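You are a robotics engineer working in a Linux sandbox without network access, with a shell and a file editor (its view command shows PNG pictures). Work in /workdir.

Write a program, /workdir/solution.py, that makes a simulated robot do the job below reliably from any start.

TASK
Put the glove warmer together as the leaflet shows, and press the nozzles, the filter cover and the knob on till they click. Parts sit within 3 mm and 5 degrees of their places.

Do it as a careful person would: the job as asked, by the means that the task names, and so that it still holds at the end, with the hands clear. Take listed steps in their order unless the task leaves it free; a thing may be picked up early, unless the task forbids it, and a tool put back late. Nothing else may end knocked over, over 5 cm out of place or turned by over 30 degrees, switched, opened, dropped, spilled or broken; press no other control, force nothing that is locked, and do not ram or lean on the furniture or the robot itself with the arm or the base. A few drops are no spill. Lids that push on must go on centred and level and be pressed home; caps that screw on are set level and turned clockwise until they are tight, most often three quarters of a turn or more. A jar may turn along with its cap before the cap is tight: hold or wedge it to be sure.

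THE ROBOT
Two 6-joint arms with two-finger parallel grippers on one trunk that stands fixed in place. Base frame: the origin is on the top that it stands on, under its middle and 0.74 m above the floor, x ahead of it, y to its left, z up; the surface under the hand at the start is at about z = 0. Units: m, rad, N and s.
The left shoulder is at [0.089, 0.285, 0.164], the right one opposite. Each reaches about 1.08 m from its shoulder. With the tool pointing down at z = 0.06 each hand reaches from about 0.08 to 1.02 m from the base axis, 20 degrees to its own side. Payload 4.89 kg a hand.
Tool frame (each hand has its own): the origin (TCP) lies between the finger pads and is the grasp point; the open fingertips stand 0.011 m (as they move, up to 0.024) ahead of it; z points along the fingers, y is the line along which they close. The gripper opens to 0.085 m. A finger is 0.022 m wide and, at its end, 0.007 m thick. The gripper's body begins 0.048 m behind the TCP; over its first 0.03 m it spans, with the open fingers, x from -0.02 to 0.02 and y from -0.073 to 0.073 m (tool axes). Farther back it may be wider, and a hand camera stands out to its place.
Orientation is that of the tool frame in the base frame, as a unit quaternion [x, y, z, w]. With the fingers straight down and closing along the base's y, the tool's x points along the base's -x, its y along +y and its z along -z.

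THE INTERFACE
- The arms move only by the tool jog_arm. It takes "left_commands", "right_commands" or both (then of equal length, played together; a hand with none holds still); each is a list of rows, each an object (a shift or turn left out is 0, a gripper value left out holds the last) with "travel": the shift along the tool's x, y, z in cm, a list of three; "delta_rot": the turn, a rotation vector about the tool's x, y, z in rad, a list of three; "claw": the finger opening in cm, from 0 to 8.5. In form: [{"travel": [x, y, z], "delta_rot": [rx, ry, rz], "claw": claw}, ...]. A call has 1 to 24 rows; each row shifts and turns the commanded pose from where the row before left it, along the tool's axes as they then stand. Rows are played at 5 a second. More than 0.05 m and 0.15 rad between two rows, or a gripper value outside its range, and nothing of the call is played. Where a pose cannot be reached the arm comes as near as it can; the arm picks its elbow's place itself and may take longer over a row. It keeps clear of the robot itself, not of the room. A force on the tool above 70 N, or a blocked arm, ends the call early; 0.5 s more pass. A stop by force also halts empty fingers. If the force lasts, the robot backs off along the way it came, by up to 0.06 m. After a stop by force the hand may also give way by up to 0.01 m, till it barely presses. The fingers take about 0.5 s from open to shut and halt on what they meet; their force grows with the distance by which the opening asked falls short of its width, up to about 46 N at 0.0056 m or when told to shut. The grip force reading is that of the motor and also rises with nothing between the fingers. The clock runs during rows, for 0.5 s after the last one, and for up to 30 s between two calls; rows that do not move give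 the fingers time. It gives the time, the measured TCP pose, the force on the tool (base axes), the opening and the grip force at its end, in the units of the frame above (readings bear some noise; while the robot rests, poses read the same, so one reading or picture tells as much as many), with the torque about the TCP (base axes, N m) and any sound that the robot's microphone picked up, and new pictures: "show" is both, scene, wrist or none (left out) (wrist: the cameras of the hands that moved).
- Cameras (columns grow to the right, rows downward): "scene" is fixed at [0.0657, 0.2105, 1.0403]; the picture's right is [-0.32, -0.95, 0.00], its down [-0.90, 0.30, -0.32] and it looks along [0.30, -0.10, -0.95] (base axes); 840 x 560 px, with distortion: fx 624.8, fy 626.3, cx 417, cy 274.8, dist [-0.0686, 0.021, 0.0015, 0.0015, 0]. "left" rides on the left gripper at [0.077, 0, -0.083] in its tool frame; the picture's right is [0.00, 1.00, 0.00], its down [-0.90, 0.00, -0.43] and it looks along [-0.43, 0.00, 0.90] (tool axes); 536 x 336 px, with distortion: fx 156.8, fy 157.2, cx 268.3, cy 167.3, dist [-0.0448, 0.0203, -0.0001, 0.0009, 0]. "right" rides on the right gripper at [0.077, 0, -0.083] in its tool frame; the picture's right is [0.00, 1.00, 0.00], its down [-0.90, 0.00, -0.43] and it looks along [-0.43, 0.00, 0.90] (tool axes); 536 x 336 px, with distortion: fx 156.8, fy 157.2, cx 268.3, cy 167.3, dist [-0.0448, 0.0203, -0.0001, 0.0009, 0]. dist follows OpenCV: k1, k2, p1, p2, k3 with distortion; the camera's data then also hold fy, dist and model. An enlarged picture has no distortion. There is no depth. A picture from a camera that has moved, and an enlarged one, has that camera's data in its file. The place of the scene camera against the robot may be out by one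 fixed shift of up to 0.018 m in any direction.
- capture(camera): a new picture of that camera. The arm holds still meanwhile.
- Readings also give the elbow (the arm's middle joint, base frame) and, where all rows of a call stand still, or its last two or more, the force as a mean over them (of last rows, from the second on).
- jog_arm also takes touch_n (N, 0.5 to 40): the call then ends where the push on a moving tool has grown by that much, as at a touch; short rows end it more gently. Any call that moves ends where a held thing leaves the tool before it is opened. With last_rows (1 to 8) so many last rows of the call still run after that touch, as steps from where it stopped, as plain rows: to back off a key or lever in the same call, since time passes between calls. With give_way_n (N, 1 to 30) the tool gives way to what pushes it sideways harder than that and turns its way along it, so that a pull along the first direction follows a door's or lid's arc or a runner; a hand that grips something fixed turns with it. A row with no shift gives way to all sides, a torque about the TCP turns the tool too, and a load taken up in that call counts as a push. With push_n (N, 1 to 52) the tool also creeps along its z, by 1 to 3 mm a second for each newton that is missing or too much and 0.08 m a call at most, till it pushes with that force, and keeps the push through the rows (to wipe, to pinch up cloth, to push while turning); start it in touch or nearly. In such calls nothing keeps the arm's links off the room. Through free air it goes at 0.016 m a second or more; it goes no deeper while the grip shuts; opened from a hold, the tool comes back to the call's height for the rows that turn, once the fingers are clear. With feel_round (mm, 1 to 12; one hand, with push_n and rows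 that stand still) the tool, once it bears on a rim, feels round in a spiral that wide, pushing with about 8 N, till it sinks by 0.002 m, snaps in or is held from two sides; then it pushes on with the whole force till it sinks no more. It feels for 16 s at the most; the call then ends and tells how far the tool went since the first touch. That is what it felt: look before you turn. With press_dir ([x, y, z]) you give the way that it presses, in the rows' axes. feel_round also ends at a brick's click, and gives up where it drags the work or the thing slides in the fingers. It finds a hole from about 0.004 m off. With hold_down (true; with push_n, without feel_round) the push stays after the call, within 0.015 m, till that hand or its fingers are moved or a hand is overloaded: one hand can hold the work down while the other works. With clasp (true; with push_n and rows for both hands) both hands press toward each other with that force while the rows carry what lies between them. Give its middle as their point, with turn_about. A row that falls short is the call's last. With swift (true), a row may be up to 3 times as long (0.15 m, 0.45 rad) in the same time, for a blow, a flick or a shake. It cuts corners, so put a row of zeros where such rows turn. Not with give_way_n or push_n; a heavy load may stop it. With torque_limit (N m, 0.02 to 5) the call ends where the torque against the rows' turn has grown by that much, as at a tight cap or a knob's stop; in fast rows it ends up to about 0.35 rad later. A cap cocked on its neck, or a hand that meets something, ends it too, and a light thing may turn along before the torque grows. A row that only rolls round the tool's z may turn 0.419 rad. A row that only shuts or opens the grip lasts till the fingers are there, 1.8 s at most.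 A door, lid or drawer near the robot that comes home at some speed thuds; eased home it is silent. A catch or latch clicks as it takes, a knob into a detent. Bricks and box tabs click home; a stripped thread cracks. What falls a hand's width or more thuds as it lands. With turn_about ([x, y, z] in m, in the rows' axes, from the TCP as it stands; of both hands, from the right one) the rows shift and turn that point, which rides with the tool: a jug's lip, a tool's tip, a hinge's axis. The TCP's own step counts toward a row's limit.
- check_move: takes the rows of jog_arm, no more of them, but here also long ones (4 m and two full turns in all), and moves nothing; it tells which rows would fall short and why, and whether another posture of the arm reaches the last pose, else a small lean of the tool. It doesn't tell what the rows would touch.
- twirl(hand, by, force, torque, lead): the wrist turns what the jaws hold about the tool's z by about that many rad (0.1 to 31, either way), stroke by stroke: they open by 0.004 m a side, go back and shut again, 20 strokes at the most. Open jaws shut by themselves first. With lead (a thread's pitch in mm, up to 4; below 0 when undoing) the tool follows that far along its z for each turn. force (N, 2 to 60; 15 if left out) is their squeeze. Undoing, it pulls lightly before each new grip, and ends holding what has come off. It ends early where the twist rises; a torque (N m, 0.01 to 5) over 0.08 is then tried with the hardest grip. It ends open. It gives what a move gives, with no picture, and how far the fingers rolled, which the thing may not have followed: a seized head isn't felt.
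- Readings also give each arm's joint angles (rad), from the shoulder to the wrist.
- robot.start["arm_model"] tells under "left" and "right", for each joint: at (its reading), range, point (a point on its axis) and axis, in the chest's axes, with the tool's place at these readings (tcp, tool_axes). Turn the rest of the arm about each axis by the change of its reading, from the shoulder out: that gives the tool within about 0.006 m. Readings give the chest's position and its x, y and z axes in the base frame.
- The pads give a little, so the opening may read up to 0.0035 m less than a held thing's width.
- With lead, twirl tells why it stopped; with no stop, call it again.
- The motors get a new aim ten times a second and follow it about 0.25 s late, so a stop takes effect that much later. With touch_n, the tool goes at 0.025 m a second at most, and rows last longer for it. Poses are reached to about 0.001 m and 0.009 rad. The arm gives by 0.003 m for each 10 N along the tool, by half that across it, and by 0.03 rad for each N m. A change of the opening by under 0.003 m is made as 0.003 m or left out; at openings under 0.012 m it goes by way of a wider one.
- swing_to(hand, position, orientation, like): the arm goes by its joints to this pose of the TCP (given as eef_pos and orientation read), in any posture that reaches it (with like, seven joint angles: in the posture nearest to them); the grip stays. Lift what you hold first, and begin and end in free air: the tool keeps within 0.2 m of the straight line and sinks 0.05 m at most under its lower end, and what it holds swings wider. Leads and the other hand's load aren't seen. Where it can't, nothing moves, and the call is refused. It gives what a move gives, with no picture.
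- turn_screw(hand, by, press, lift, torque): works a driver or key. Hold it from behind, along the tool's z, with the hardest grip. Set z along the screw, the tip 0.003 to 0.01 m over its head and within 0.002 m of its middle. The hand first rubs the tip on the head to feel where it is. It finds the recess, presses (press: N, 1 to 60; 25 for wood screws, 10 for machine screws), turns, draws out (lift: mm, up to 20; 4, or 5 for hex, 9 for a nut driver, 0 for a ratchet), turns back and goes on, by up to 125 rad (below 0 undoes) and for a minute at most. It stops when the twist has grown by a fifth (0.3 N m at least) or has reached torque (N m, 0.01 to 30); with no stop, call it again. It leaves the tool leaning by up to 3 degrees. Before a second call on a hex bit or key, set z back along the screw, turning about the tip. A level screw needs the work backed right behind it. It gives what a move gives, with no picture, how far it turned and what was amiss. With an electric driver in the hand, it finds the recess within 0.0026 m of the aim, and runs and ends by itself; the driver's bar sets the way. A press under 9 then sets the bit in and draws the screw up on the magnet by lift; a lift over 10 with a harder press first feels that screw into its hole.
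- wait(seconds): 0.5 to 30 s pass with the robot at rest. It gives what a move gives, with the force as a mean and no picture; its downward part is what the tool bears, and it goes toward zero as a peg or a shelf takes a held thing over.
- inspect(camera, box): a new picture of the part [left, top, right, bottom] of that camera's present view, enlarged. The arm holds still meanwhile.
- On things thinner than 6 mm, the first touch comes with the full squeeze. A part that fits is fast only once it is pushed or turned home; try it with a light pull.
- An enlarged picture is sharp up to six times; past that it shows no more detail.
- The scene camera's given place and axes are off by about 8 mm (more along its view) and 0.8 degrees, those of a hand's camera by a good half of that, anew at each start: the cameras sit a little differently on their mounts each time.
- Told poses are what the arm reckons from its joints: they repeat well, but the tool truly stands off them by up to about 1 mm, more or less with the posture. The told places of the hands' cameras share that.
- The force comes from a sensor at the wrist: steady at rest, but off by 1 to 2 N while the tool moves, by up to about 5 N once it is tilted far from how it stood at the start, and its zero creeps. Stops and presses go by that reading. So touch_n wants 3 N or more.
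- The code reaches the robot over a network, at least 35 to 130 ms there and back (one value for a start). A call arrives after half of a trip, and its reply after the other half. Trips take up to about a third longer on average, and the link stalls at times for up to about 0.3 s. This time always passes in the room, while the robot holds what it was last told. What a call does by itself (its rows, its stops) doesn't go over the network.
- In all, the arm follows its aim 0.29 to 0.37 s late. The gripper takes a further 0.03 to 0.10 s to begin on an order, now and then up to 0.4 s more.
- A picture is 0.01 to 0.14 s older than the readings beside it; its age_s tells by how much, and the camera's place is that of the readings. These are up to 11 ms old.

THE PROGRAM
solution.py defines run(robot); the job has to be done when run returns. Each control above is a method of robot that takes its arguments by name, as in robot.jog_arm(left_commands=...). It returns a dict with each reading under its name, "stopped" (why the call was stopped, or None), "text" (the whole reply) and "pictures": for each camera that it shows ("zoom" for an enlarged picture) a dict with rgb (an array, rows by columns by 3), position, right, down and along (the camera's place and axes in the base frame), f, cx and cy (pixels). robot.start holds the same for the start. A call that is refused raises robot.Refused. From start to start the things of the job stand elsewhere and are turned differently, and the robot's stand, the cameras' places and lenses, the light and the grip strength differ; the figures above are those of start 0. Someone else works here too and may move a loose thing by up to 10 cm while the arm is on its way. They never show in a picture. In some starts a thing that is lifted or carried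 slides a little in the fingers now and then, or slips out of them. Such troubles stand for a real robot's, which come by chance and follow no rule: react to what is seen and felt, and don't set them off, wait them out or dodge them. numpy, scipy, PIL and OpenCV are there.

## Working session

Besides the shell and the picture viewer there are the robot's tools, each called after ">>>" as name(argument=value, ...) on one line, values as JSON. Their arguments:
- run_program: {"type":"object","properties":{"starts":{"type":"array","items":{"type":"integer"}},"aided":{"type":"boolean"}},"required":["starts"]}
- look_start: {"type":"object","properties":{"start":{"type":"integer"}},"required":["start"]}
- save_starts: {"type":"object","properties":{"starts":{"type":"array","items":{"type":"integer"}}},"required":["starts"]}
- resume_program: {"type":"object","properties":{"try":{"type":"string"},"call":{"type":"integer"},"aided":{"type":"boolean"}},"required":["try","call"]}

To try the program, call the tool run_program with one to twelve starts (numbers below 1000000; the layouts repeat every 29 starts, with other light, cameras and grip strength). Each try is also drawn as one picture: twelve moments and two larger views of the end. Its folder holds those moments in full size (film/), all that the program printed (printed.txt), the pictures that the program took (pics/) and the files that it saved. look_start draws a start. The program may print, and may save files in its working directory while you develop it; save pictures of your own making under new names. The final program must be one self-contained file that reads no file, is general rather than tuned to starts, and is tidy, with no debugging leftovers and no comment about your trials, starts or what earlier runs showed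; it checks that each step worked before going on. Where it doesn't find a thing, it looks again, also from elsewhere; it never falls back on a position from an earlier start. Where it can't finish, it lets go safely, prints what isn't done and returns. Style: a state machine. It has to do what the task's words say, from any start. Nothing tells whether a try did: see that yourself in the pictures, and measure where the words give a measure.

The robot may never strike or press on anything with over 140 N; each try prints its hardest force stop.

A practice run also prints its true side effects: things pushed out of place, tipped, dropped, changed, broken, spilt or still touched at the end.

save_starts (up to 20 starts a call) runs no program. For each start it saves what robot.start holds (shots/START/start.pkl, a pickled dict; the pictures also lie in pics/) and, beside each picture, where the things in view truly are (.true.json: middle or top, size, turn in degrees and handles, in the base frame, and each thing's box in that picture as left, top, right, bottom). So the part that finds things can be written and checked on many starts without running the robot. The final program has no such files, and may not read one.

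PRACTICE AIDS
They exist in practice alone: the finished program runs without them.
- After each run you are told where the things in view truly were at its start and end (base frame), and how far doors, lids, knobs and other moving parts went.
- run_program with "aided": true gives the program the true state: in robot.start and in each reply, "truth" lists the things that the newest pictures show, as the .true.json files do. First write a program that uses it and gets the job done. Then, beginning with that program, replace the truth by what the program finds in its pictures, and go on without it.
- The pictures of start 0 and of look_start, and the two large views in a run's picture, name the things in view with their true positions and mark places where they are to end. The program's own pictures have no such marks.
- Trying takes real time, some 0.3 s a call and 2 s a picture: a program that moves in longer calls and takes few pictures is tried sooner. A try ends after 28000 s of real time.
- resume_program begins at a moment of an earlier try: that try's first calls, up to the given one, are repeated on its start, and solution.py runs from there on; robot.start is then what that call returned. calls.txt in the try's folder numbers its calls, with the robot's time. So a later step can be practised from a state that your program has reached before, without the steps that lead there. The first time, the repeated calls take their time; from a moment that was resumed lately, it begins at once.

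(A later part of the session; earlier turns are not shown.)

View /workdir/w/b.png

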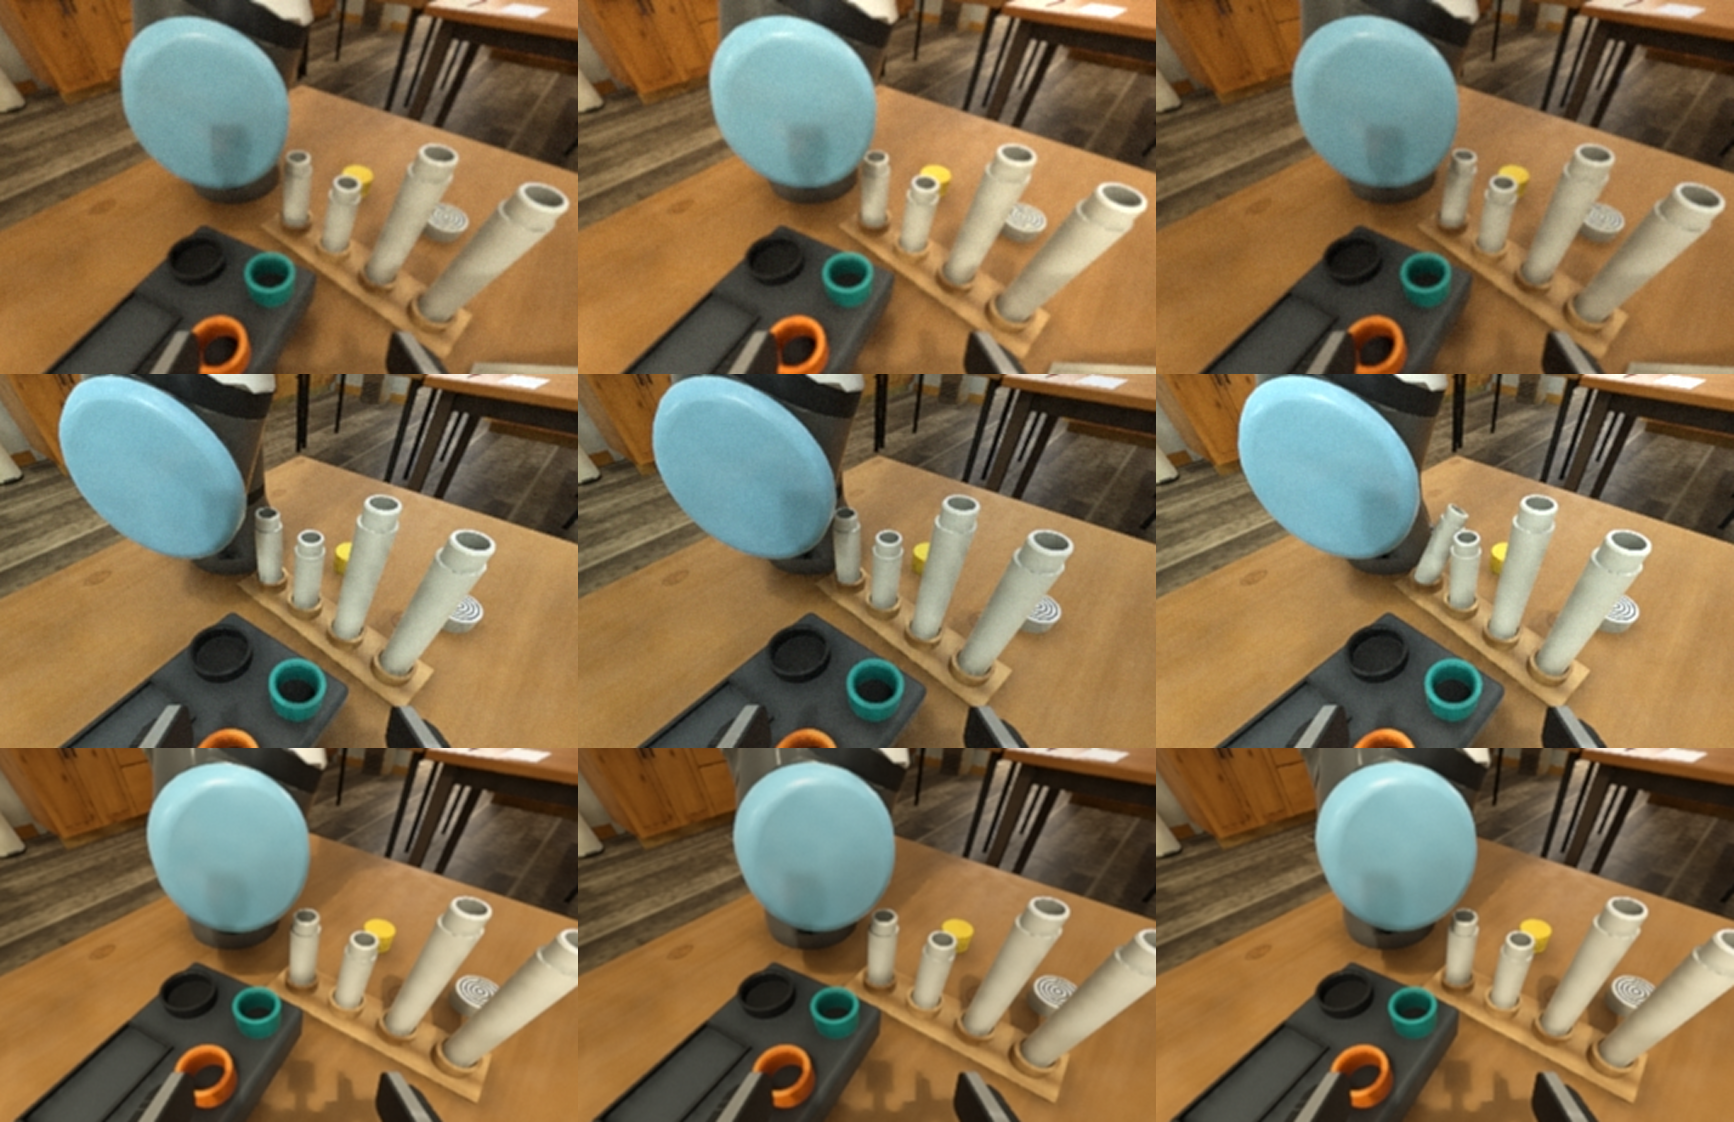

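```bash
cd /workdir; ls; ls src runs; wc -l src/*.py *.py; cat src/p1_model.py
```

```text
__pycache__
aided.py
an1.py
an2.py
an3.py
an4.py
ba.py
build.sh
dev.py
kin.py
main.py
mont.py
pics
runs
shots
solution.py
src
start0
t1.py
tr.py
w
runs:
003_start1
004_start4
005_start4
006_start4
007_start7
008_start19
009_start4
010_start19
010_start20
010_start4
010_start8

src:
p1_model.py
p2_plan.py
p3_motion.py
  228 src/p1_model.py
  192 src/p2_plan.py
   72 src/p3_motion.py
  135 aided.py
   16 an1.py
   13 an2.py
   18 an3.py
   19 an4.py
   80 ba.py
   32 dev.py
   60 kin.py
  492 main.py
   12 mont.py
   24 solution.py
   46 t1.py
   14 tr.py
 1453 total
"""Assembles the glove warmer in the leaflet's order, guided by the hand cameras and the wrist force."""
from collections import namedtuple
from dataclasses import dataclass, field
from enum import Enum, auto

import cv2
import numpy as np
from scipy.ndimage import gaussian_filter1d
from scipy.spatial.transform import Rotation

# ---------------------------------------------------------------------------------------------
# Geometry
# ---------------------------------------------------------------------------------------------
EX, EY, EZ = np.eye(3)


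def vec(*values):
    return np.array(values, float)


def norm(v):
    return np.linalg.norm(v, axis=-1)


def unit(v):
    return v / np.maximum(norm(v), 1e-12)[..., None]


def turn(rotvec):
    return Rotation.from_rotvec(rotvec).as_matrix()


def rotvec_of(matrix):
    return Rotation.from_matrix(matrix).as_rotvec()


def heading_of(v):
    return np.arctan2(v[1], v[0])


def wrap(angle):
    return (angle + np.pi) % (2 * np.pi) - np.pi


def pose(position=(0, 0, 0), rotation=np.eye(3)):
    matrix = np.eye(4)
    matrix[:3, :3], matrix[:3, 3] = rotation, position
    return matrix


def flat_pose(x, y, z=0.0, heading=0.0):
    return pose((x, y, z), turn(heading * EZ))


def inverse(frame):
    return pose(-frame[:3, :3].T @ frame[:3, 3], frame[:3, :3].T)


def shifted(frame, by):
    return pose(frame[:3, 3] + by, frame[:3, :3])


def apply(frame, points):
    return points @ frame[:3, :3].T + frame[:3, 3]


def tool_axes(heading, lean=0.0):
    """Tool pointing down with its camera toward `heading`, the fingers leaning that way by `lean`."""
    side = vec(np.cos(heading), np.sin(heading), 0)
    x, z = np.cos(lean) * side + np.sin(lean) * EZ, np.sin(lean) * side - np.cos(lean) * EZ
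    return np.column_stack([x, np.cross(z, x), z])


def circle(count):
    angles = np.arange(count) * 2 * np.pi / count
    return np.column_stack([np.cos(angles), np.sin(angles), np.zeros(count)])


# ---------------------------------------------------------------------------------------------
# The product: sizes in m. A part's frame lies in the middle of its foot, with z along its axis.
# The base's frame lies under its middle, with x along the row of sockets toward the timer.
# ---------------------------------------------------------------------------------------------
BASE_HALF = (0.150, 0.076)
DECK = 0.055
SOCKETS = [(x, 0.041) for x in (-0.111, -0.037, 0.037, 0.111)]
SOCKET_COLOURS = ("teal", "orange", "orange", "teal")
SOCKET_OUTER, SOCKET_INNER, SOCKET_TOP, SOCKET_CHAMFER = 0.0215, 0.0164, 0.079, 0.002
WELL, WELL_INNER, WELL_OUTER, WELL_TOP = (-0.0987, -0.036), 0.025, 0.028, 0.067
SHAFT, SHAFT_RADIUS, SHAFT_TOP = (0.108, -0.036), 0.003, 0.068
FRAME, FRAME_HALF, FRAME_TOP = (0.008, -0.037), (0.054, 0.029), 0.060
TRAY_HALF = (0.050, 0.025)

# reach: how far above the part's foot the lowest corner of a fingertip lies in the usual grip.
Kind = namedtuple("Kind", "name colour radius height reach")
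FILTER = Kind("air filter", "yellow", 0.023, 0.028, 0.015)
COVER = Kind("filter cover", "white", 0.028, 0.020, 0.004)
KNOB = Kind("timer knob", "red", 0.016, 0.020, 0.004)
TRAY = Kind("drip tray", "blue", 0.025, 0.020, 0.008)
LONG_TUBE = Kind("long tube", "white", 0.015, 0.154, 0.112)
SHORT_TUBE = Kind("short tube", "white", 0.015, 0.099, 0.057)
ORANGE_NOZZLE = Kind("orange nozzle", "orange", 0.019, 0.060, 0.010)
TEAL_NOZZLE = Kind("teal nozzle", "teal", 0.019, 0.048, 0.006)
TUBES = (LONG_TUBE, SHORT_TUBE)
NOZZLES = (ORANGE_NOZZLE, TEAL_NOZZLE)
NECK = 0.012

# seat: the part's foot when it is home; mouth: the height of its foot where it begins to enter.
Step = namedtuple("Step", "kind spot seat mouth clicks")
STEPS = (
    Step(FILTER, WELL, DECK, WELL_TOP, False),
    Step(COVER, WELL, WELL_TOP, DECK + FILTER.height, True),
    Step(KNOB, SHAFT, DECK + 0.002, SHAFT_TOP, True),
    Step(TRAY, FRAME, DECK, FRAME_TOP, False),
    *(Step(LONG_TUBE, SOCKETS[i], DECK, SOCKET_TOP, False) for i in (2, 1)),
    *(Step(SHORT_TUBE, SOCKETS[i], DECK, SOCKET_TOP, False) for i in (3, 0)),
    *(Step(ORANGE_NOZZLE, SOCKETS[i], DECK + LONG_TUBE.height - NECK, DECK + LONG_TUBE.height, True)
      for i in (1, 2)),
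    *(Step(TEAL_NOZZLE, SOCKETS[i], DECK + SHORT_TUBE.height - NECK, DECK + SHORT_TUBE.height, True)
      for i in (0, 3)),
)

LEAFLET_HALF_WIDTH, LEAFLET_DEPTH, LEAFLET_HEIGHT, LEAFLET_LEAN = 0.21, 0.193, 0.265, np.radians(28)

# ---------------------------------------------------------------------------------------------
# The robot. The right arm is the mirror image of the left one.
# ---------------------------------------------------------------------------------------------
HANDS = ("left", "right")
OTHER = {"left": "right", "right": "left"}
MIRROR = {"left": vec(1, 1, 1), "right": vec(1, -1, 1)}
SHOULDER = vec(0.06, 0.42, 0.164)
UPPER_ARM, FOREARM, WRIST_OFFSET, WRIST_LINK, HAND_LENGTH = 0.425, 0.392, 0.134, 0.1, 0.242
JOINT_LOW = vec(-2.9, -0.85, 0.25, -1.1, 0.35, -3.0)
JOINT_HIGH = vec(2.9, 1.9, 2.66, 4.7, 2.79, 3.0)
FULL_OPENING = 0.085
CAMERA_IN_TOOL = pose((0.0771, 0, -0.0832), vec((0, -0.9034, -0.4288), (1, 0, 0), (0, -0.4288, 0.9034)))


def forward(hand, joints):
    """Tool poses and the arm's key points for joint angles of shape (n, 6)."""
    q = np.atleast_2d(joints).T[..., None]
    out = np.cos(q[0]) * EX - np.sin(q[0]) * EY
    across = np.cross(EZ, out)

    def link(angle):
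        return np.sin(angle) * out + np.cos(angle) * EZ

    pitch = q[1] + q[2] - q[3] + np.pi / 2
    elbow = SHOULDER + UPPER_ARM * link(q[1])
    wrist = elbow + FOREARM * link(q[1] + q[2])
    centre = wrist - WRIST_OFFSET * across + WRIST_LINK * link(pitch)
    z = np.sin(q[4]) * link(pitch + np.pi / 2) - np.cos(q[4]) * across
    x = np.sin(q[5]) * np.cross(z, link(pitch)) - np.cos(q[5]) * link(pitch)
    m = MIRROR[hand]
    tools = np.tile(np.eye(4), (len(z), 1, 1))
    tools[:, :3] = np.stack([x * m, np.cross(z * m, x * m), z * m, (centre + HAND_LENGTH * z) * m], -1)
    return tools, (across * m, elbow * m, wrist * m, centre * m)


def backward(hand, tools):
    """Joint angles (n, 6) for tool poses, and which of them lie within the joints' ranges."""
    tools = np.asarray(tools).reshape(-1, 4, 4)
    x, z, tcp = (tools[:, :3, column] * MIRROR[hand] for column in (0, 2, 3))
    centre = tcp - HAND_LENGTH * z - SHOULDER
    radius = norm(centre[:, :2])
    swing = np.arctan2(centre[:, 1], centre[:, 0]) + np.arcsin(np.minimum(WRIST_OFFSET / radius, 1))
    out = np.cos(swing)[:, None] * EX + np.sin(swing)[:, None] * EY
    pitch = np.arctan2((z * out).sum(1), z[:, 2]) % (2 * np.pi) - np.pi / 2
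    link = np.sin(pitch)[:, None] * out + np.cos(pitch)[:, None] * EZ
    wrist = centre - WRIST_LINK * link
    far, high = (wrist * out).sum(1), wrist[:, 2]
    bend = (far ** 2 + high ** 2 - UPPER_ARM ** 2 - FOREARM ** 2) / (2 * UPPER_ARM * FOREARM)
    elbow = np.arccos(np.clip(bend, -1, 1))
    lift = np.arctan2(far, high) - np.arctan2(FOREARM * np.sin(elbow), UPPER_ARM + FOREARM * np.cos(elbow))
    joints = np.column_stack([
        -swing, lift, elbow, lift + elbow + np.pi / 2 - pitch,
        np.arccos(np.clip(-(z * np.cross(EZ, out)).sum(1), -1, 1)),
        np.arctan2((x * np.cross(z, link)).sum(1), -(x * link).sum(1))])
    return joints, (radius > WRIST_OFFSET + 0.02) & ((joints > JOINT_LOW) & (joints < JOINT_HIGH)).all(1)


def fingertip(opening):
    """How far the fingertips stand ahead of the TCP."""
    return np.sqrt(0.0575 ** 2 - (opening / 2 - 0.0055) ** 2) - 0.033


PAD_BALLS = 12


def hand_balls(opening):
    """Balls (x, y, z, radius) that fill the hand, in the tool frame; those of the pads come first."""
    half, tip = opening / 2, fingertip(opening)
    balls = [(x * wide, side * (half + radius), tip - back, radius)
             for wide, back, radius in ((0.0075, 0.0035, 0.0035), (0.004, 0.015, 0.0075), (0.004, 0.029, 0.0075))
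             for x in (-1, 1) for side in (-1, 1)]
    for side in (-1, 1):
        balls += [(0, side * (half + 0.016), tip - 0.049, 0.016), (0, side * 0.018, -0.069, 0.021),
                  (0, side * (0.043 + 0.15 * opening), -0.058, 0.018),
                  (0, side * (0.040 + 0.15 * opening), -0.078, 0.016)]
    balls += [(0, 0, z, 0.040) for z in (-0.118, -0.15, -0.18, -0.21)]
    balls += [(-0.044, 0, -0.092, 0.017), (-0.044, 0, -0.11, 0.017), (0.081, 0, -0.094, 0.024)]
    return np.array(balls)


def part_balls(kind):
    """Balls that fill a part, in its own frame."""
    if kind is TRAY:
        return np.array([(x, y, 0.01, 0.012) for x in np.linspace(-0.04, 0.04, 5) for y in (-0.015, 0.015)])
    if kind.height < 2 * kind.radius:
        r = kind.height / 2
        return np.array([(x, y, r, r) for x, y, _ in circle(8) * (kind.radius - r)])
    count = int(kind.height / kind.radius) + 1
    return np.array([(0, 0, z, kind.radius) for z in np.linspace(kind.radius, kind.height - kind.radius, count)])


def arm_rods(hand, joints):
    """The arm's links as rods (start, end, radius), from the foot to the wrist."""
    tools, (across, elbow, wrist, centre) = forward(hand, joints)
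    shoulder = np.broadcast_to(SHOULDER * MIRROR[hand], across.shape)
    z = tools[:, :3, 2]
    return tools, [
        (shoulder - 0.12 * EZ, shoulder + 0.02 * EZ, 0.068),
        (shoulder - 0.038 * across, shoulder - 0.158 * across, 0.061),
        (shoulder - 0.138 * across, elbow - 0.138 * across, 0.05),
        (elbow - 0.01 * across, elbow - 0.15 * across, 0.058),
        (elbow - 0.007 * across, wrist - 0.007 * across, 0.042),
        (wrist + 0.013 * across, wrist - WRIST_OFFSET * across, 0.042),
        (wrist - WRIST_OFFSET * across, centre, 0.042),
        (centre - 0.025 * z, centre + 0.03 * z, 0.042)]
```

```bash
cd /workdir; cat src/p2_plan.py src/p3_motion.py
```

```text
# ---------------------------------------------------------------------------------------------
# What stands in the room, and how much room an arm has in it
# ---------------------------------------------------------------------------------------------
# A box with the half sizes `half` about `frame`, or a cylinder along its z if `round`.
Solid = namedtuple("Solid", "frame half round margin")
Grip = namedtuple("Grip", "opening load", defaults=(None,))  # load: balls of a held part, tool frame
MAST = Solid(flat_pose(-0.015, 0, 0.5), vec(0.035, 0.035, 0.5), True, 0.03)
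MAST_FOOT = Solid(flat_pose(-0.015, 0, 0.05), vec(0.06, 0.06, 0.05), True, 0.015)
SELF_MARGIN, ARMS_MARGIN = 0.022, 0.04


@dataclass(eq=False)
class Part:
    kind: Kind
    frame: np.ndarray
    step: Step = None  # the step whose place it has taken

    @property
    def foot(self):
        return self.frame[:3, 3]

    @property
    def axis(self):
        return self.frame[:3, 2]

    @property
    def middle(self):
        return self.foot + self.axis * self.kind.height / 2

    @property
    def upright(self):
        return self.axis[2] > 0.9

    def solid(self):
        half = TRAY_HALF if self.kind is TRAY else (self.kind.radius, self.kind.radius)
        return Solid(pose(self.middle, self.frame[:3, :3]), vec(*half, self.kind.height / 2),
                     self.kind is not TRAY, 0.003)


def block(frame, spot, half, bottom, top, is_round=False, margin=0.001):
    return Solid(frame @ flat_pose(*spot, (bottom + top) / 2), vec(*half, (top - bottom) / 2), is_round, margin)


@dataclass
class World:
    base: np.ndarray = None
    leaflet: np.ndarray = None  # the middle of the sheet's lower edge, with y pointing behind the sheet
    holder: list = field(default_factory=list)  # the places of the tube holder's cups
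    parts: list = field(default_factory=list)

    def place_of(self, step):
        return self.base @ flat_pose(*step.spot, step.seat)

    def move_base(self, base):
        """Puts the base, and the parts that sit on it, in a new place."""
        for part in self.parts:
            if part.step:
                part.frame = base @ inverse(self.base) @ part.frame
        self.base = base

    def solids(self, without=None):
        found = [MAST, MAST_FOOT] + [part.solid() for part in self.parts if part is not without]
        found += [block(flat_pose(*cup), (0, 0), (0.036, 0.036), 0, 0.006) for cup in self.holder]
        found += [block(flat_pose(*cup), (0, 0), (0.023, 0.023), 0, 0.022, True) for cup in self.holder]
        if self.base is not None:
            found += [block(self.base, (0, 0), BASE_HALF, 0, DECK), block(self.base, FRAME, FRAME_HALF, 0, FRAME_TOP),
                      block(self.base, WELL, (WELL_OUTER,) * 2, 0, WELL_TOP, True),
                      block(self.base, SHAFT, (SHAFT_RADIUS,) * 2, 0, SHAFT_TOP, True)]
            found += [block(self.base, spot, (SOCKET_OUTER,) * 2, 0, SOCKET_TOP, True) for spot in SOCKETS]
        if self.leaflet is not None:
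            sheet = self.leaflet @ pose(rotation=turn(-LEAFLET_LEAN * EX))
            found.append(block(sheet, (0, 0.08), (LEAFLET_HALF_WIDTH, 0.08), 0,
                               LEAFLET_HEIGHT / np.cos(LEAFLET_LEAN), margin=0.006))
        return found


def distance_to_solid(solid, points):
    local = np.abs((points - solid.frame[:3, 3]) @ solid.frame[:3, :3])
    if solid.round:
        beyond = np.stack([norm(local[..., :2]), local[..., 2]], -1) - solid.half[1:]
    else:
        beyond = local - solid.half
    return norm(np.maximum(beyond, 0)) + np.minimum(beyond.max(-1), 0) - solid.margin


def distance_to_rod(rod, points):
    start, end, radius = rod
    along, offset = (end - start)[:, None], points - start[:, None]
    share = np.clip((offset * along).sum(-1) / (along ** 2).sum(-1), 0, 1)
    return norm(offset - share[..., None] * along) - radius


def placed_balls(tools, balls):
    return balls[:, :3] @ tools[:, :3, :3].transpose(0, 2, 1) + tools[:, None, :3, 3], balls[:, 3]


def rod_balls(rods):
    counts = [int(norm(end[0] - start[0]) / (0.6 * radius)) + 2 for start, end, radius in rods]
    centres = [np.linspace(start, end, n, axis=1) for (start, end, _), n in zip(rods, counts)]
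    return np.concatenate(centres, 1), np.repeat([rod[2] for rod in rods], counts)


class Space:
    """The room as one arm finds it, with the other arm at rest."""

    def __init__(self, hand, solids, other_joints=None):
        self.hand, self.solids, self.other_rods = hand, solids, []
        if other_joints is not None:
            tools, self.other_rods = arm_rods(OTHER[hand], other_joints)
            tcp, z = tools[:, :3, 3], tools[:, :3, 2]
            self.other_rods.append((tcp - 0.04 * z, tcp - 0.12 * z, 0.09))

    def clearance(self, joints, grip, touched=None):
        """The least free distance at each posture. Only the pads may be near the solid `touched`."""
        tools, rods = arm_rods(self.hand, joints)
        balls = hand_balls(grip.opening)
        hand, hand_radii = placed_balls(tools, balls if grip.load is None else np.vstack([balls, grip.load]))
        links, link_radii = rod_balls(rods[1:])
        wrist, wrist_radii = rod_balls(rods[6:])
        points, radii = np.concatenate([hand, links], 1), np.r_[hand_radii, link_radii]
        fingers_only = np.r_[np.zeros(PAD_BALLS), np.full(len(radii) - PAD_BALLS, 0.003)]
        free = points[..., 2] - 0.001
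        for solid in self.solids:
            free = np.minimum(free, distance_to_solid(solid, points))
        for rod in self.other_rods:
            free = np.minimum(free, distance_to_rod(rod, points) - ARMS_MARGIN)
        free = (free - radii - fingers_only).min(1)
        for rod in rods[:3] + rods[4:5]:
            free = np.minimum(free, (distance_to_rod(rod, hand) - hand_radii).min(1) - SELF_MARGIN)
        free = np.minimum(free, (distance_to_rod(rods[2], wrist) - wrist_radii).min(1) - SELF_MARGIN)
        if touched is not None:
            body = slice(PAD_BALLS, len(balls))
            free = np.minimum(free, (distance_to_solid(touched, hand[:, body]) - hand_radii[body]).min(1) + 0.003)
        return free

    def room_at(self, tools, grip, touched=None):
        """Joint angles and clearance for tool poses; the clearance is -1 where they are out of reach."""
        joints, valid = backward(self.hand, tools)
        free = np.full(len(joints), -1.0)
        if valid.any():
            free[valid] = self.clearance(joints[valid], grip, touched)
        return joints, free

    def route(self, start, goal, grip, wanted=0.015):
        """The postures that lead from `start` to `goal` by the lowest clear way, or None."""
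        ends = np.array([start, goal])
        tools = forward(self.hand, ends)[0]
        at_ends = self.clearance(ends, grip)
        best, best_slack = None, -0.012
        for corners in self._detours(ends, tools):
            way = interpolate(self.hand, corners, 0.012, 0.06)
            run = np.r_[0, np.cumsum(np.abs(np.diff(way, axis=0)).max(1))]
            needed = np.minimum(wanted, np.minimum(at_ends[0] + 0.03 * run, at_ends[1] + 0.03 * (run[-1] - run)))
            free = self.clearance(way, grip)
            slack = (free - needed).min()
            if slack > -0.001:
                return corners
            if slack > best_slack and free.min() > min(0.001, at_ends.min() - 0.001):
                best, best_slack = corners, slack
        return best

    def _detours(self, ends, tools):
        yield ends
        level = tools[:, 2, 3].max()
        aside = unit((tools[:, :3, 3] - SHOULDER * MIRROR[self.hand]) * vec(1, 1, 0))
        for outward in (0, 0.05, 0.1):
            for rise in (0, 0.02, 0.04, 0.07, 0.1, 0.14, 0.18, 0.23, 0.3):
                above = [shifted(tool, (level + rise - tool[2, 3]) * EZ + outward * away)
                         for tool, away in zip(tools, aside)]
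                joints, valid = backward(self.hand, above)
                if valid.all():
                    yield np.array([ends[0], *joints, ends[1]])
        rng = np.random.default_rng(0)
        for _ in range(120):
            middle = np.clip(ends.mean(0) + rng.normal(size=6) * 0.3 - vec(0, 0, 0.4, 0.4, 0, 0), JOINT_LOW, JOINT_HIGH)
            joints, valid = backward(self.hand, [shifted(tool, rng.uniform(0, 0.15) * EZ) for tool in tools])
            yield np.array([ends[0], *joints[:1][valid[:1]], middle, *joints[1:][valid[1:]], ends[1]])


def interpolate(hand, corners, stride, twist):
    """Postures along straight lines in joint space, no more than about `stride` m and `twist` rad apart."""
    way = [corners[:1]]
    for start, end in zip(corners[:-1], corners[1:]):
        tools = forward(hand, np.linspace(start, end, 9))[0]
        length = 8 * norm(np.diff(tools[:, :3, 3], axis=0)).max()
        angle = 8 * norm(rotvec_of(tools[:-1, :3, :3].transpose(0, 2, 1) @ tools[1:, :3, :3])).max()
        count = max(length / stride, angle / twist, np.abs(end - start).max() / (1.5 * twist))
        if count > 1e-3:
            way.append(np.linspace(start, end, int(count) + 2)[1:])
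    return np.concatenate(way)


# ---------------------------------------------------------------------------------------------
# Moving the arms
# ---------------------------------------------------------------------------------------------
class Trouble(Exception):
    """A step did not go as planned; the state machine decides what to try next."""


class Arms:
    """The robot's controls in terms of poses in the base frame."""

    def __init__(self, robot):
        self.robot, self.readings = robot, robot.start
        self.aim = {hand: self.tool(hand) for hand in HANDS}
        self.clicked = False

    def tool(self, hand):
        return pose(self.readings[f"{hand}_eef_pos"], Rotation.from_quat(self.readings[f"{hand}_orientation"]).as_matrix())

    def joints(self, hand):
        return np.delete(self.readings[f"{hand}_joint angles"], 2)

    def opening(self, hand):
        return self.readings[f"{hand}_finger_gap"]

    def force(self, hand):
        return vec(*self.readings.get(f"{hand}_mean force", self.readings[f"{hand}_force"]))

    def note(self, reply):
        self.readings = reply
        self.clicked |= "click" in reply["text"].lower()
        return reply["stopped"]

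    def rows_to(self, hand, tools):
        steps = [inverse(a) @ b for a, b in zip([self.aim[hand], *tools[:-1]], tools)]
        return [{"travel": (100 * step[:3, 3]).tolist(), "delta_rot": rotvec_of(step[:3, :3]).tolist()} for step in steps]

    def follow(self, hand, tools, opening=None, **options):
        """Plays one row for each pose; returns why the arm was stopped, or None."""
        for first in range(0, len(tools), 24):
            chunk = tools[first:first + 24]
            rows = self.rows_to(hand, chunk)
            if opening is not None:
                rows[0]["claw"] = 100 * opening
            stopped = self.note(self.robot.jog_arm(**{f"{hand}_commands": rows}, **options))
            miss = inverse(chunk[-1]) @ self.tool(hand)
            arrived = norm(miss[:3, 3]) < 0.004 and norm(rotvec_of(miss[:3, :3])) < 0.03
            self.aim[hand] = chunk[-1] if arrived and not stopped else self.tool(hand)
            if stopped:
                return stopped
        return None

    def line(self, hand, goal, stride=0.03, rest=1, **options):
        """Moves the tool along a straight line, then rests for some rows."""
        start = self.aim[hand]
        shift, twist = goal[:3, 3] - start[:3, 3], rotvec_of(start[:3, :3].T @ goal[:3, :3])
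        count = int(max(norm(shift) / stride, norm(twist) / 0.1)) + 1
        tools = [pose(start[:3, 3] + share * shift, start[:3, :3] @ turn(share * twist))
                 for share in np.arange(1, count + 1) / count]
        return self.follow(hand, tools + [goal] * rest, **options)

    def travel(self, hand, corners, opening=None):
        way = interpolate(hand, corners, 0.04, 0.135)
        tools = list(forward(hand, way)[0])
        return self.follow(hand, tools[1:] + tools[-1:], opening)

    def set_opening(self, hand, opening):
        return self.follow(hand, [self.aim[hand]] * 2, opening)

    def rest(self):
        self.note(self.robot.wait(seconds=0.5))
```

```bash
cd /workdir; cat t1.py aided.py; cat build.sh; cat solution.py
```

```text
import json,pickle,time
from main import *
KINDS={('air filter',28):FILTER,('filter cover',20):COVER,('timer knob',20):KNOB,('drip tray',20):TRAY,('long tube',154):LONG_TUBE,('short tube',99):SHORT_TUBE,('nozzle',60):ORANGE_NOZZLE,('nozzle',48):TEAL_NOZZLE}
def world_of(things):
    w=World()
    for t in things:
        c=t['centre'];yaw=np.radians(t['yaw'])
        if t['name']=='warmer base': w.base=flat_pose(c[0],c[1],0,yaw)
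        elif t['name']=='leaflet':
            if yaw<0: w.leaflet=flat_pose(c[0],c[1],0,yaw)@flat_pose(0,-.0965)
        else:
            k=KINDS.get((t['name'],round(t['size'][2]*1000)))
            if k: 
                w.parts.append(Part(k,flat_pose(c[0],c[1],t['foot_top_z'][0],yaw)))
                if k in TUBES: w.holder.append(tuple(c[:2]))
    return w
def start_things(s):
    th={}
    for c in ['scene','left','right']:
        for t in json.load(open(f'/workdir/shots/{s}/pics/000_{c}.true.json'))['things']:
            th[(t['name'],tuple(t['centre']))]=t
    return list(th.values())
def grasp(kind,heading,lean):
    tip=fingertip(2*kind.radius)
    h=kind.reach+tip*np.cos(lean)+.011*abs(np.sin(lean))
    return pose((0,0,h),tool_axes(heading,lean))
if __name__=='__main__':
  park={h:backward(h,pose(vec(.7,.42,.42)*MIRROR[h],tool_axes(np.pi)))[0] for h in HANDS}
  print(park)
  H=np.radians(np.arange(0,360,10))
  for s in range(29):
    w=world_of(start_things(s))
    for name,part in [('filter',[p for p in w.parts if p.kind is FILTER]),('short',sorted([p for p in w.parts if p.kind is SHORT_TUBE],key=lambda p:p.foot[0]))]:
        if not part: continue
        part=part[0]
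        if name=='short': w.parts=[p for p in w.parts if p.kind not in TUBES+(FILTER,COVER)]
        out=''
        for hand in HANDS:
            sp=Space(hand,w.solids(part),park[OTHER[hand]])
            out+=' '+hand
            for lean in (0,15,30,40,50,60):
                T=[part.frame@grasp(part.kind,h,np.radians(lean)) for h in H]
                g=Grip(2*part.kind.radius+.02)
                f=np.minimum(sp.room_at(T,g,part.solid())[1],sp.room_at([shifted(t,.04*EZ) for t in T],g)[1])
                out+=f' {max(-99,f.max()*1000):3.0f}@{np.degrees(H[f.argmax()]):3.0f}'
        print(s,name.ljust(6),out)
import pickle,time,traceback
from t1 import *
PARK={h:backward(h,pose(vec(.7,.42,.42)*MIRROR[h],tool_axes(np.pi)))[0][0] for h in HANDS}
PARK['right']=backward('right',pose(vec(.45,-.5,.35),tool_axes(np.pi)))[0][0]
def extra(r):
    std=('stopped','text','time','truth','pictures','chest position','chest axes')
    return {k:v for k,v in r.items() if k not in std and not any(k.endswith(e) for e in('eef_pos','orientation','_force','torque','finger_gap','angles','elbow','of','mean force'))}
class Job:
    def __init__(s,robot):
        s.robot=robot; s.a=Arms(robot); s.shots=[]; s.things=robot.start['truth']; s.w=world_of(s.things); s.ctx={}
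        note=s.a.note
        def n2(r):
            e=extra(r)
            if e or r['stopped']: print('   >>',r['time'],r['stopped'],e)
            return note(r)
        s.a.note=n2
    def look(s,h,c=None,rad=.05,tag=''):
        T=s.a.tool(h)
        if c is None: box=[0,0,536,336]
        else:
            v=apply(inverse(T@CAMERA_IN_TOOL),c); u=v[:2]/v[2]*157+[268,167]; k=norm(v)/v[2]; hh=min(167,max(28,rad/v[2]*157*k)); ww=hh*1.6
            u=np.clip(u,[ww,hh],[536-ww,336-hh]); box=[int(u[0]-ww),int(u[1]-hh),int(u[0]+ww),int(u[1]+hh)]
        a=s.robot.inspect(camera=h,box=box)
        s.shots.append(dict(tag=tag,hand=h,tool=T,pic=a['pictures']['zoom'],truth=a.get('truth'),gap=s.a.opening(h),**s.ctx))
        return a['truth']
    def space(s,h,without=None,other=None): return Space(h,s.w.solids(without),s.a.joints(OTHER[h]) if other is None else other)
    def goto(s,h,q,grip,without=None):
        if q.shape==(4,4): q=backward(h,q)[0][0]
        r=s.space(h,without).route(s.a.joints(h),q,grip)
        if r is None: raise Trouble('no route')
        st=s.a.travel(h,r,None if grip.load is not None else grip.opening)
        if st: raise Trouble(st)
    def park(s,h):
        if abs(s.a.joints(h)-PARK[h]).max()>.02: s.goto(h,PARK[h],Grip(.085))
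    def plan(s,part,step):
        k=part.kind; goal=s.w.place_of(step); best=[]
        H=np.radians([0,180]) if k is TRAY else np.radians(np.arange(0,360,10))
        for h in HANDS:
            sp=Space(h,s.w.solids(part),PARK[OTHER[h]])
            for lean in np.radians((0,10,20,30,40,50,60)):
                G=[grasp(k,a,lean) for a in H]
                def sweep(fr,op,ups):
                    f=np.full(len(H),.012)
                    for u in ups[::-1]:
                        q,c=sp.room_at([shifted(fr@g,u*EZ) for g in G],Grip(op)); f=np.minimum(f,c)
                    return q,f
                qp,fp=sweep(part.frame,2*k.radius+.018,(0,.02,.045)); qs,fs=sweep(goal,2*k.radius+.01,(0,.03,.06))
                for i in np.where(fp>-.002)[0]:
                    for j in np.where(fs>-.002)[0]:
                        cost=-100*(fp[i]+fs[j])+lean*(1.5 if step.clicks else .7)+.15*abs(qp[i]-qs[j]).sum()+.1*(abs(qp[i,5])+abs(qs[j,5]))
                        best.append((cost,h,lean,H[i],H[j],fp[i],fs[j]))
        return min(best)
    def sync(s,truth):
        w=world_of(truth)
        for p in w.parts:
            same=[o for o in s.w.parts if o.kind is p.kind]
            if any(norm(o.foot[:2]-p.foot[:2])<.004 for o in same): continue
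            cand=[o for o in same if not o.step and not any(n.kind is o.kind and norm(o.foot[:2]-n.foot[:2])<.004 for n in w.parts)]
            if len(same)<sum(t.kind is p.kind for t in STEPS): s.w.parts.append(p); print('new',p.kind.name)
            elif cand:
                o=min(cand,key=lambda o:norm(o.foot-p.foot)); print('MOVED',p.kind.name,o.foot,p.foot,s.a.readings['time']); o.frame=p.frame
        if w.base is not None and norm(w.base[:2,3]-s.w.base[:2,3])>.0015: print('BASE MOVED',w.base[:2,3]-s.w.base[:2,3]); s.w.move_base(w.base)
        if w.leaflet is not None: s.w.leaflet=w.leaflet
    def true_of(s,truth,k,near):
        c=[t for t in truth if t['name'] in k.name]
        return min(c,key=lambda t:norm(t['centre']-near)) if c else None
    def step(s,step):
        a=s.a;k=step.kind; s.ctx=dict(step=STEPS.index(step))
        for attempt in range(4):
            ps=[p for p in s.w.parts if p.kind is k and not p.step]
            part=max(ps,key=lambda p:p.foot[0])
            cost,h,lean,hp,hs,fp,fs=s.plan(part,step)
            print(k.name,h,np.degrees([lean,hp,hs]).round(),round(fp,3),round(fs,3),'t',a.readings['time'])
            s.park(OTHER[h]); G=grasp(k,hp,lean); op=2*k.radius+.018
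            was=part.foot.copy()
            s.goto(h,shifted(part.frame@G,.045*EZ),Grip(op))
            s.sync(s.look(h,tag='wide'))
            if norm(part.foot-was)<.004: break
        s.look(h,part.middle,.05,'pre')
        st=a.line(h,part.frame@G,.012)
        a.set_opening(h,0); T=a.tool(h)
        print('  gap',a.opening(h),a.readings[h+'_finger_force'],a.force(h),'err',((part.frame@G)[:3,3]-T[:3,3]).round(4))
        held=inverse(G); b=part_balls(k); grip=Grip(2*k.radius,np.c_[apply(held,b[:,:3]),b[:,3]])
        if a.line(h,shifted(a.aim[h],.03*EZ),.012): raise Trouble('lift')
        goal=s.w.place_of(step)@grasp(k,hs,lean); rise=step.mouth-step.seat
        back=-unit(goal[:3,0]*[1,1,0])
        s.goto(h,shifted(goal,(rise+.03)*EZ+back*(.025 if lean<.2 else 0)),grip,part)
        tr=s.look(h,tag='heldwide')
        mid=apply(a.tool(h)@held,vec(0,0,k.height/2))
        s.look(h,mid,.055,'held')
        t=s.true_of(tr,k,mid); off=t['centre']-mid; print('  in hand off',(a.tool(h)[:3,:3].T@off*1000).round(1),t['tilt'],a.opening(h))
        wb=world_of(tr).base
        if wb is not None and norm(wb[:2,3]-s.w.base[:2,3])>.0015: print('BASE MOVED'); s.w.move_base(wb); goal=s.w.place_of(step)@grasp(k,hs,lean)
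        if k in NOZZLES:
            u=s.true_of(tr,LONG_TUBE if k is ORANGE_NOZZLE else SHORT_TUBE,s.w.place_of(step)[:3,3]); goal=shifted(goal,(u['centre']-s.w.place_of(step)[:3,3])*[1,1,0])
        if norm(off)>.002: goal=shifted(goal,-off)
        a.line(h,shifted(goal,(rise+.006)*EZ),.02,rest=2); f0=a.force(h)
        def rep(tag): print('  ',tag,((a.tool(h)[:3,3]-goal[:3,3])*1000).round(1),(a.force(h)-f0).round(1),a.readings[h+'_torque'],a.opening(h))
        rep('hover')
        a.line(h,shifted(goal,-.004*EZ),.002,rest=0,touch_n=4); rep('touch')
        if step.clicks:
            a.clicked=False; a.aim[h]=a.tool(h)
            for i in range(12):
                a.line(h,shifted(a.aim[h],-.003*EZ),.0015,rest=2); a.aim[h]=a.aim[h] ; rep('press')
                if a.clicked or a.force(h)[2]-f0[2]>50: break
            a.line(h,shifted(a.tool(h),.0*EZ),.003,rest=2); rep('relax')
        a.set_opening(h,2*k.radius+.01)
        a.line(h,shifted(a.aim[h],.045*EZ),.02)
        tr=s.look(h,s.w.place_of(step)[:3,3]+k.height/2*EZ,.05,'after')
        t=s.true_of(tr,k,s.w.place_of(step)[:3,3])
        print('  placed',(apply(inverse(s.w.base),vec(*t['centre']))[:2]-step.spot).round(4),t['foot_top_z'],t['tilt'],t['yaw'])
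        part.frame=s.w.place_of(step); part.step=step
    def run(s):
        a=s.a
        for h in HANDS:
            if a.joints(h)[4]<0:
                T=forward(h,PARK[h])[0][0]
                a.note(s.robot.swing_to(hand=h,position=T[:3,3].tolist(),orientation=Rotation.from_matrix(T[:3,:3]).as_quat().tolist(),like=np.insert(PARK[h],2,0).tolist())); a.aim[h]=a.tool(h)
        if s.w.leaflet is None: s.w.leaflet=flat_pose(.47,.15,0,-np.pi/2)
        s.park('right')
        for h,p,hd,ln in (('left',(.42,.42,.27),190,35),('right',(.33,-.1,.25),180,25)):
            s.park(OTHER[h]); s.goto(h,pose(p,tool_axes(np.radians(hd),np.radians(ln))),Grip(.085))
            tr=s.look(h,tag='survey'); s.sync(tr); s.look(h,vec(.3,p[1],0),.2,'survey2')
            s.w.holder=[tuple(p.foot[:2]) for p in s.w.parts if p.kind in TUBES]
        for st in STEPS: s.step(st)
        s.park('right');s.park('left')
def run(robot):
    j=Job(robot)
    try: j.run()
    except Exception:
        print(traceback.format_exc()[-600:])
        j.a.rest();j.a.rest()
        for h in HANDS: print(h,j.a.tool(h)[:3,3],j.a.opening(h)); j.look(h,tag='fail')
    pickle.dump(j.shots,open('shots.pkl','wb'))
    print('\n'*1500)
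#!/bin/bash
cd /workdir; cat src/p[0-9]*.py > main.py
import sys
sys.path.insert(0,'/workdir')
from aided import *
def run(robot):
    j=Job(robot);a=j.a
    if j.w.leaflet is None: j.w.leaflet=flat_pose(.47,.15,0,-np.pi/2)
    j.park('left')
    j.goto('right',pose((.36,.2,.15),tool_axes(np.radians(130),np.radians(60))),Grip(.085))
    def tubes(tr): return sorted([(t['centre'],t['tilt']) for t in tr if t['name']=='short tube'])
    t0=tubes(j.look('right')); print(t0)
    c=t0[0][0]; D=np.hypot(c[0]-.06,c[1]-.42); ang=np.arctan2(c[1]-.42,c[0]-.06)
    for q2 in (0.4,0,-.4,-.75):
        def Q(phi): return vec(-phi,q2,1.3-q2*.6,1.3+q2*.4,1.57,-.3)
        phi=ang+np.arccos(min(1,.115/D))
        a.travel('left',np.array([a.joints('left'),Q(phi)]))
        for i in range(40):
            phi+=.003/D
            a.follow('left',list(forward('left',Q(phi))[0])*1)
            t=tubes(j.look('right') if i%1==0 else a.readings['truth'])
            if t[:1]!=t0[:1]: break
        print('q2',q2,'perp',round(D*np.cos(phi-ang),4),'along',round(D*np.sin(phi-ang),4),t[:1],a.joints('left')[:2])
        a.travel('left',np.array([a.joints('left'),Q(phi-.06)]));a.travel('left',np.array([a.joints('left'),Q(ang+np.arccos(min(1,.115/D)))]))
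        t0=tubes(j.look('right')); c=t0[0][0]; D=np.hypot(c[0]-.06,c[1]-.42); ang=np.arctan2(c[1]-.42,c[0]-.06)
        if t0[0][1]>3: break
```

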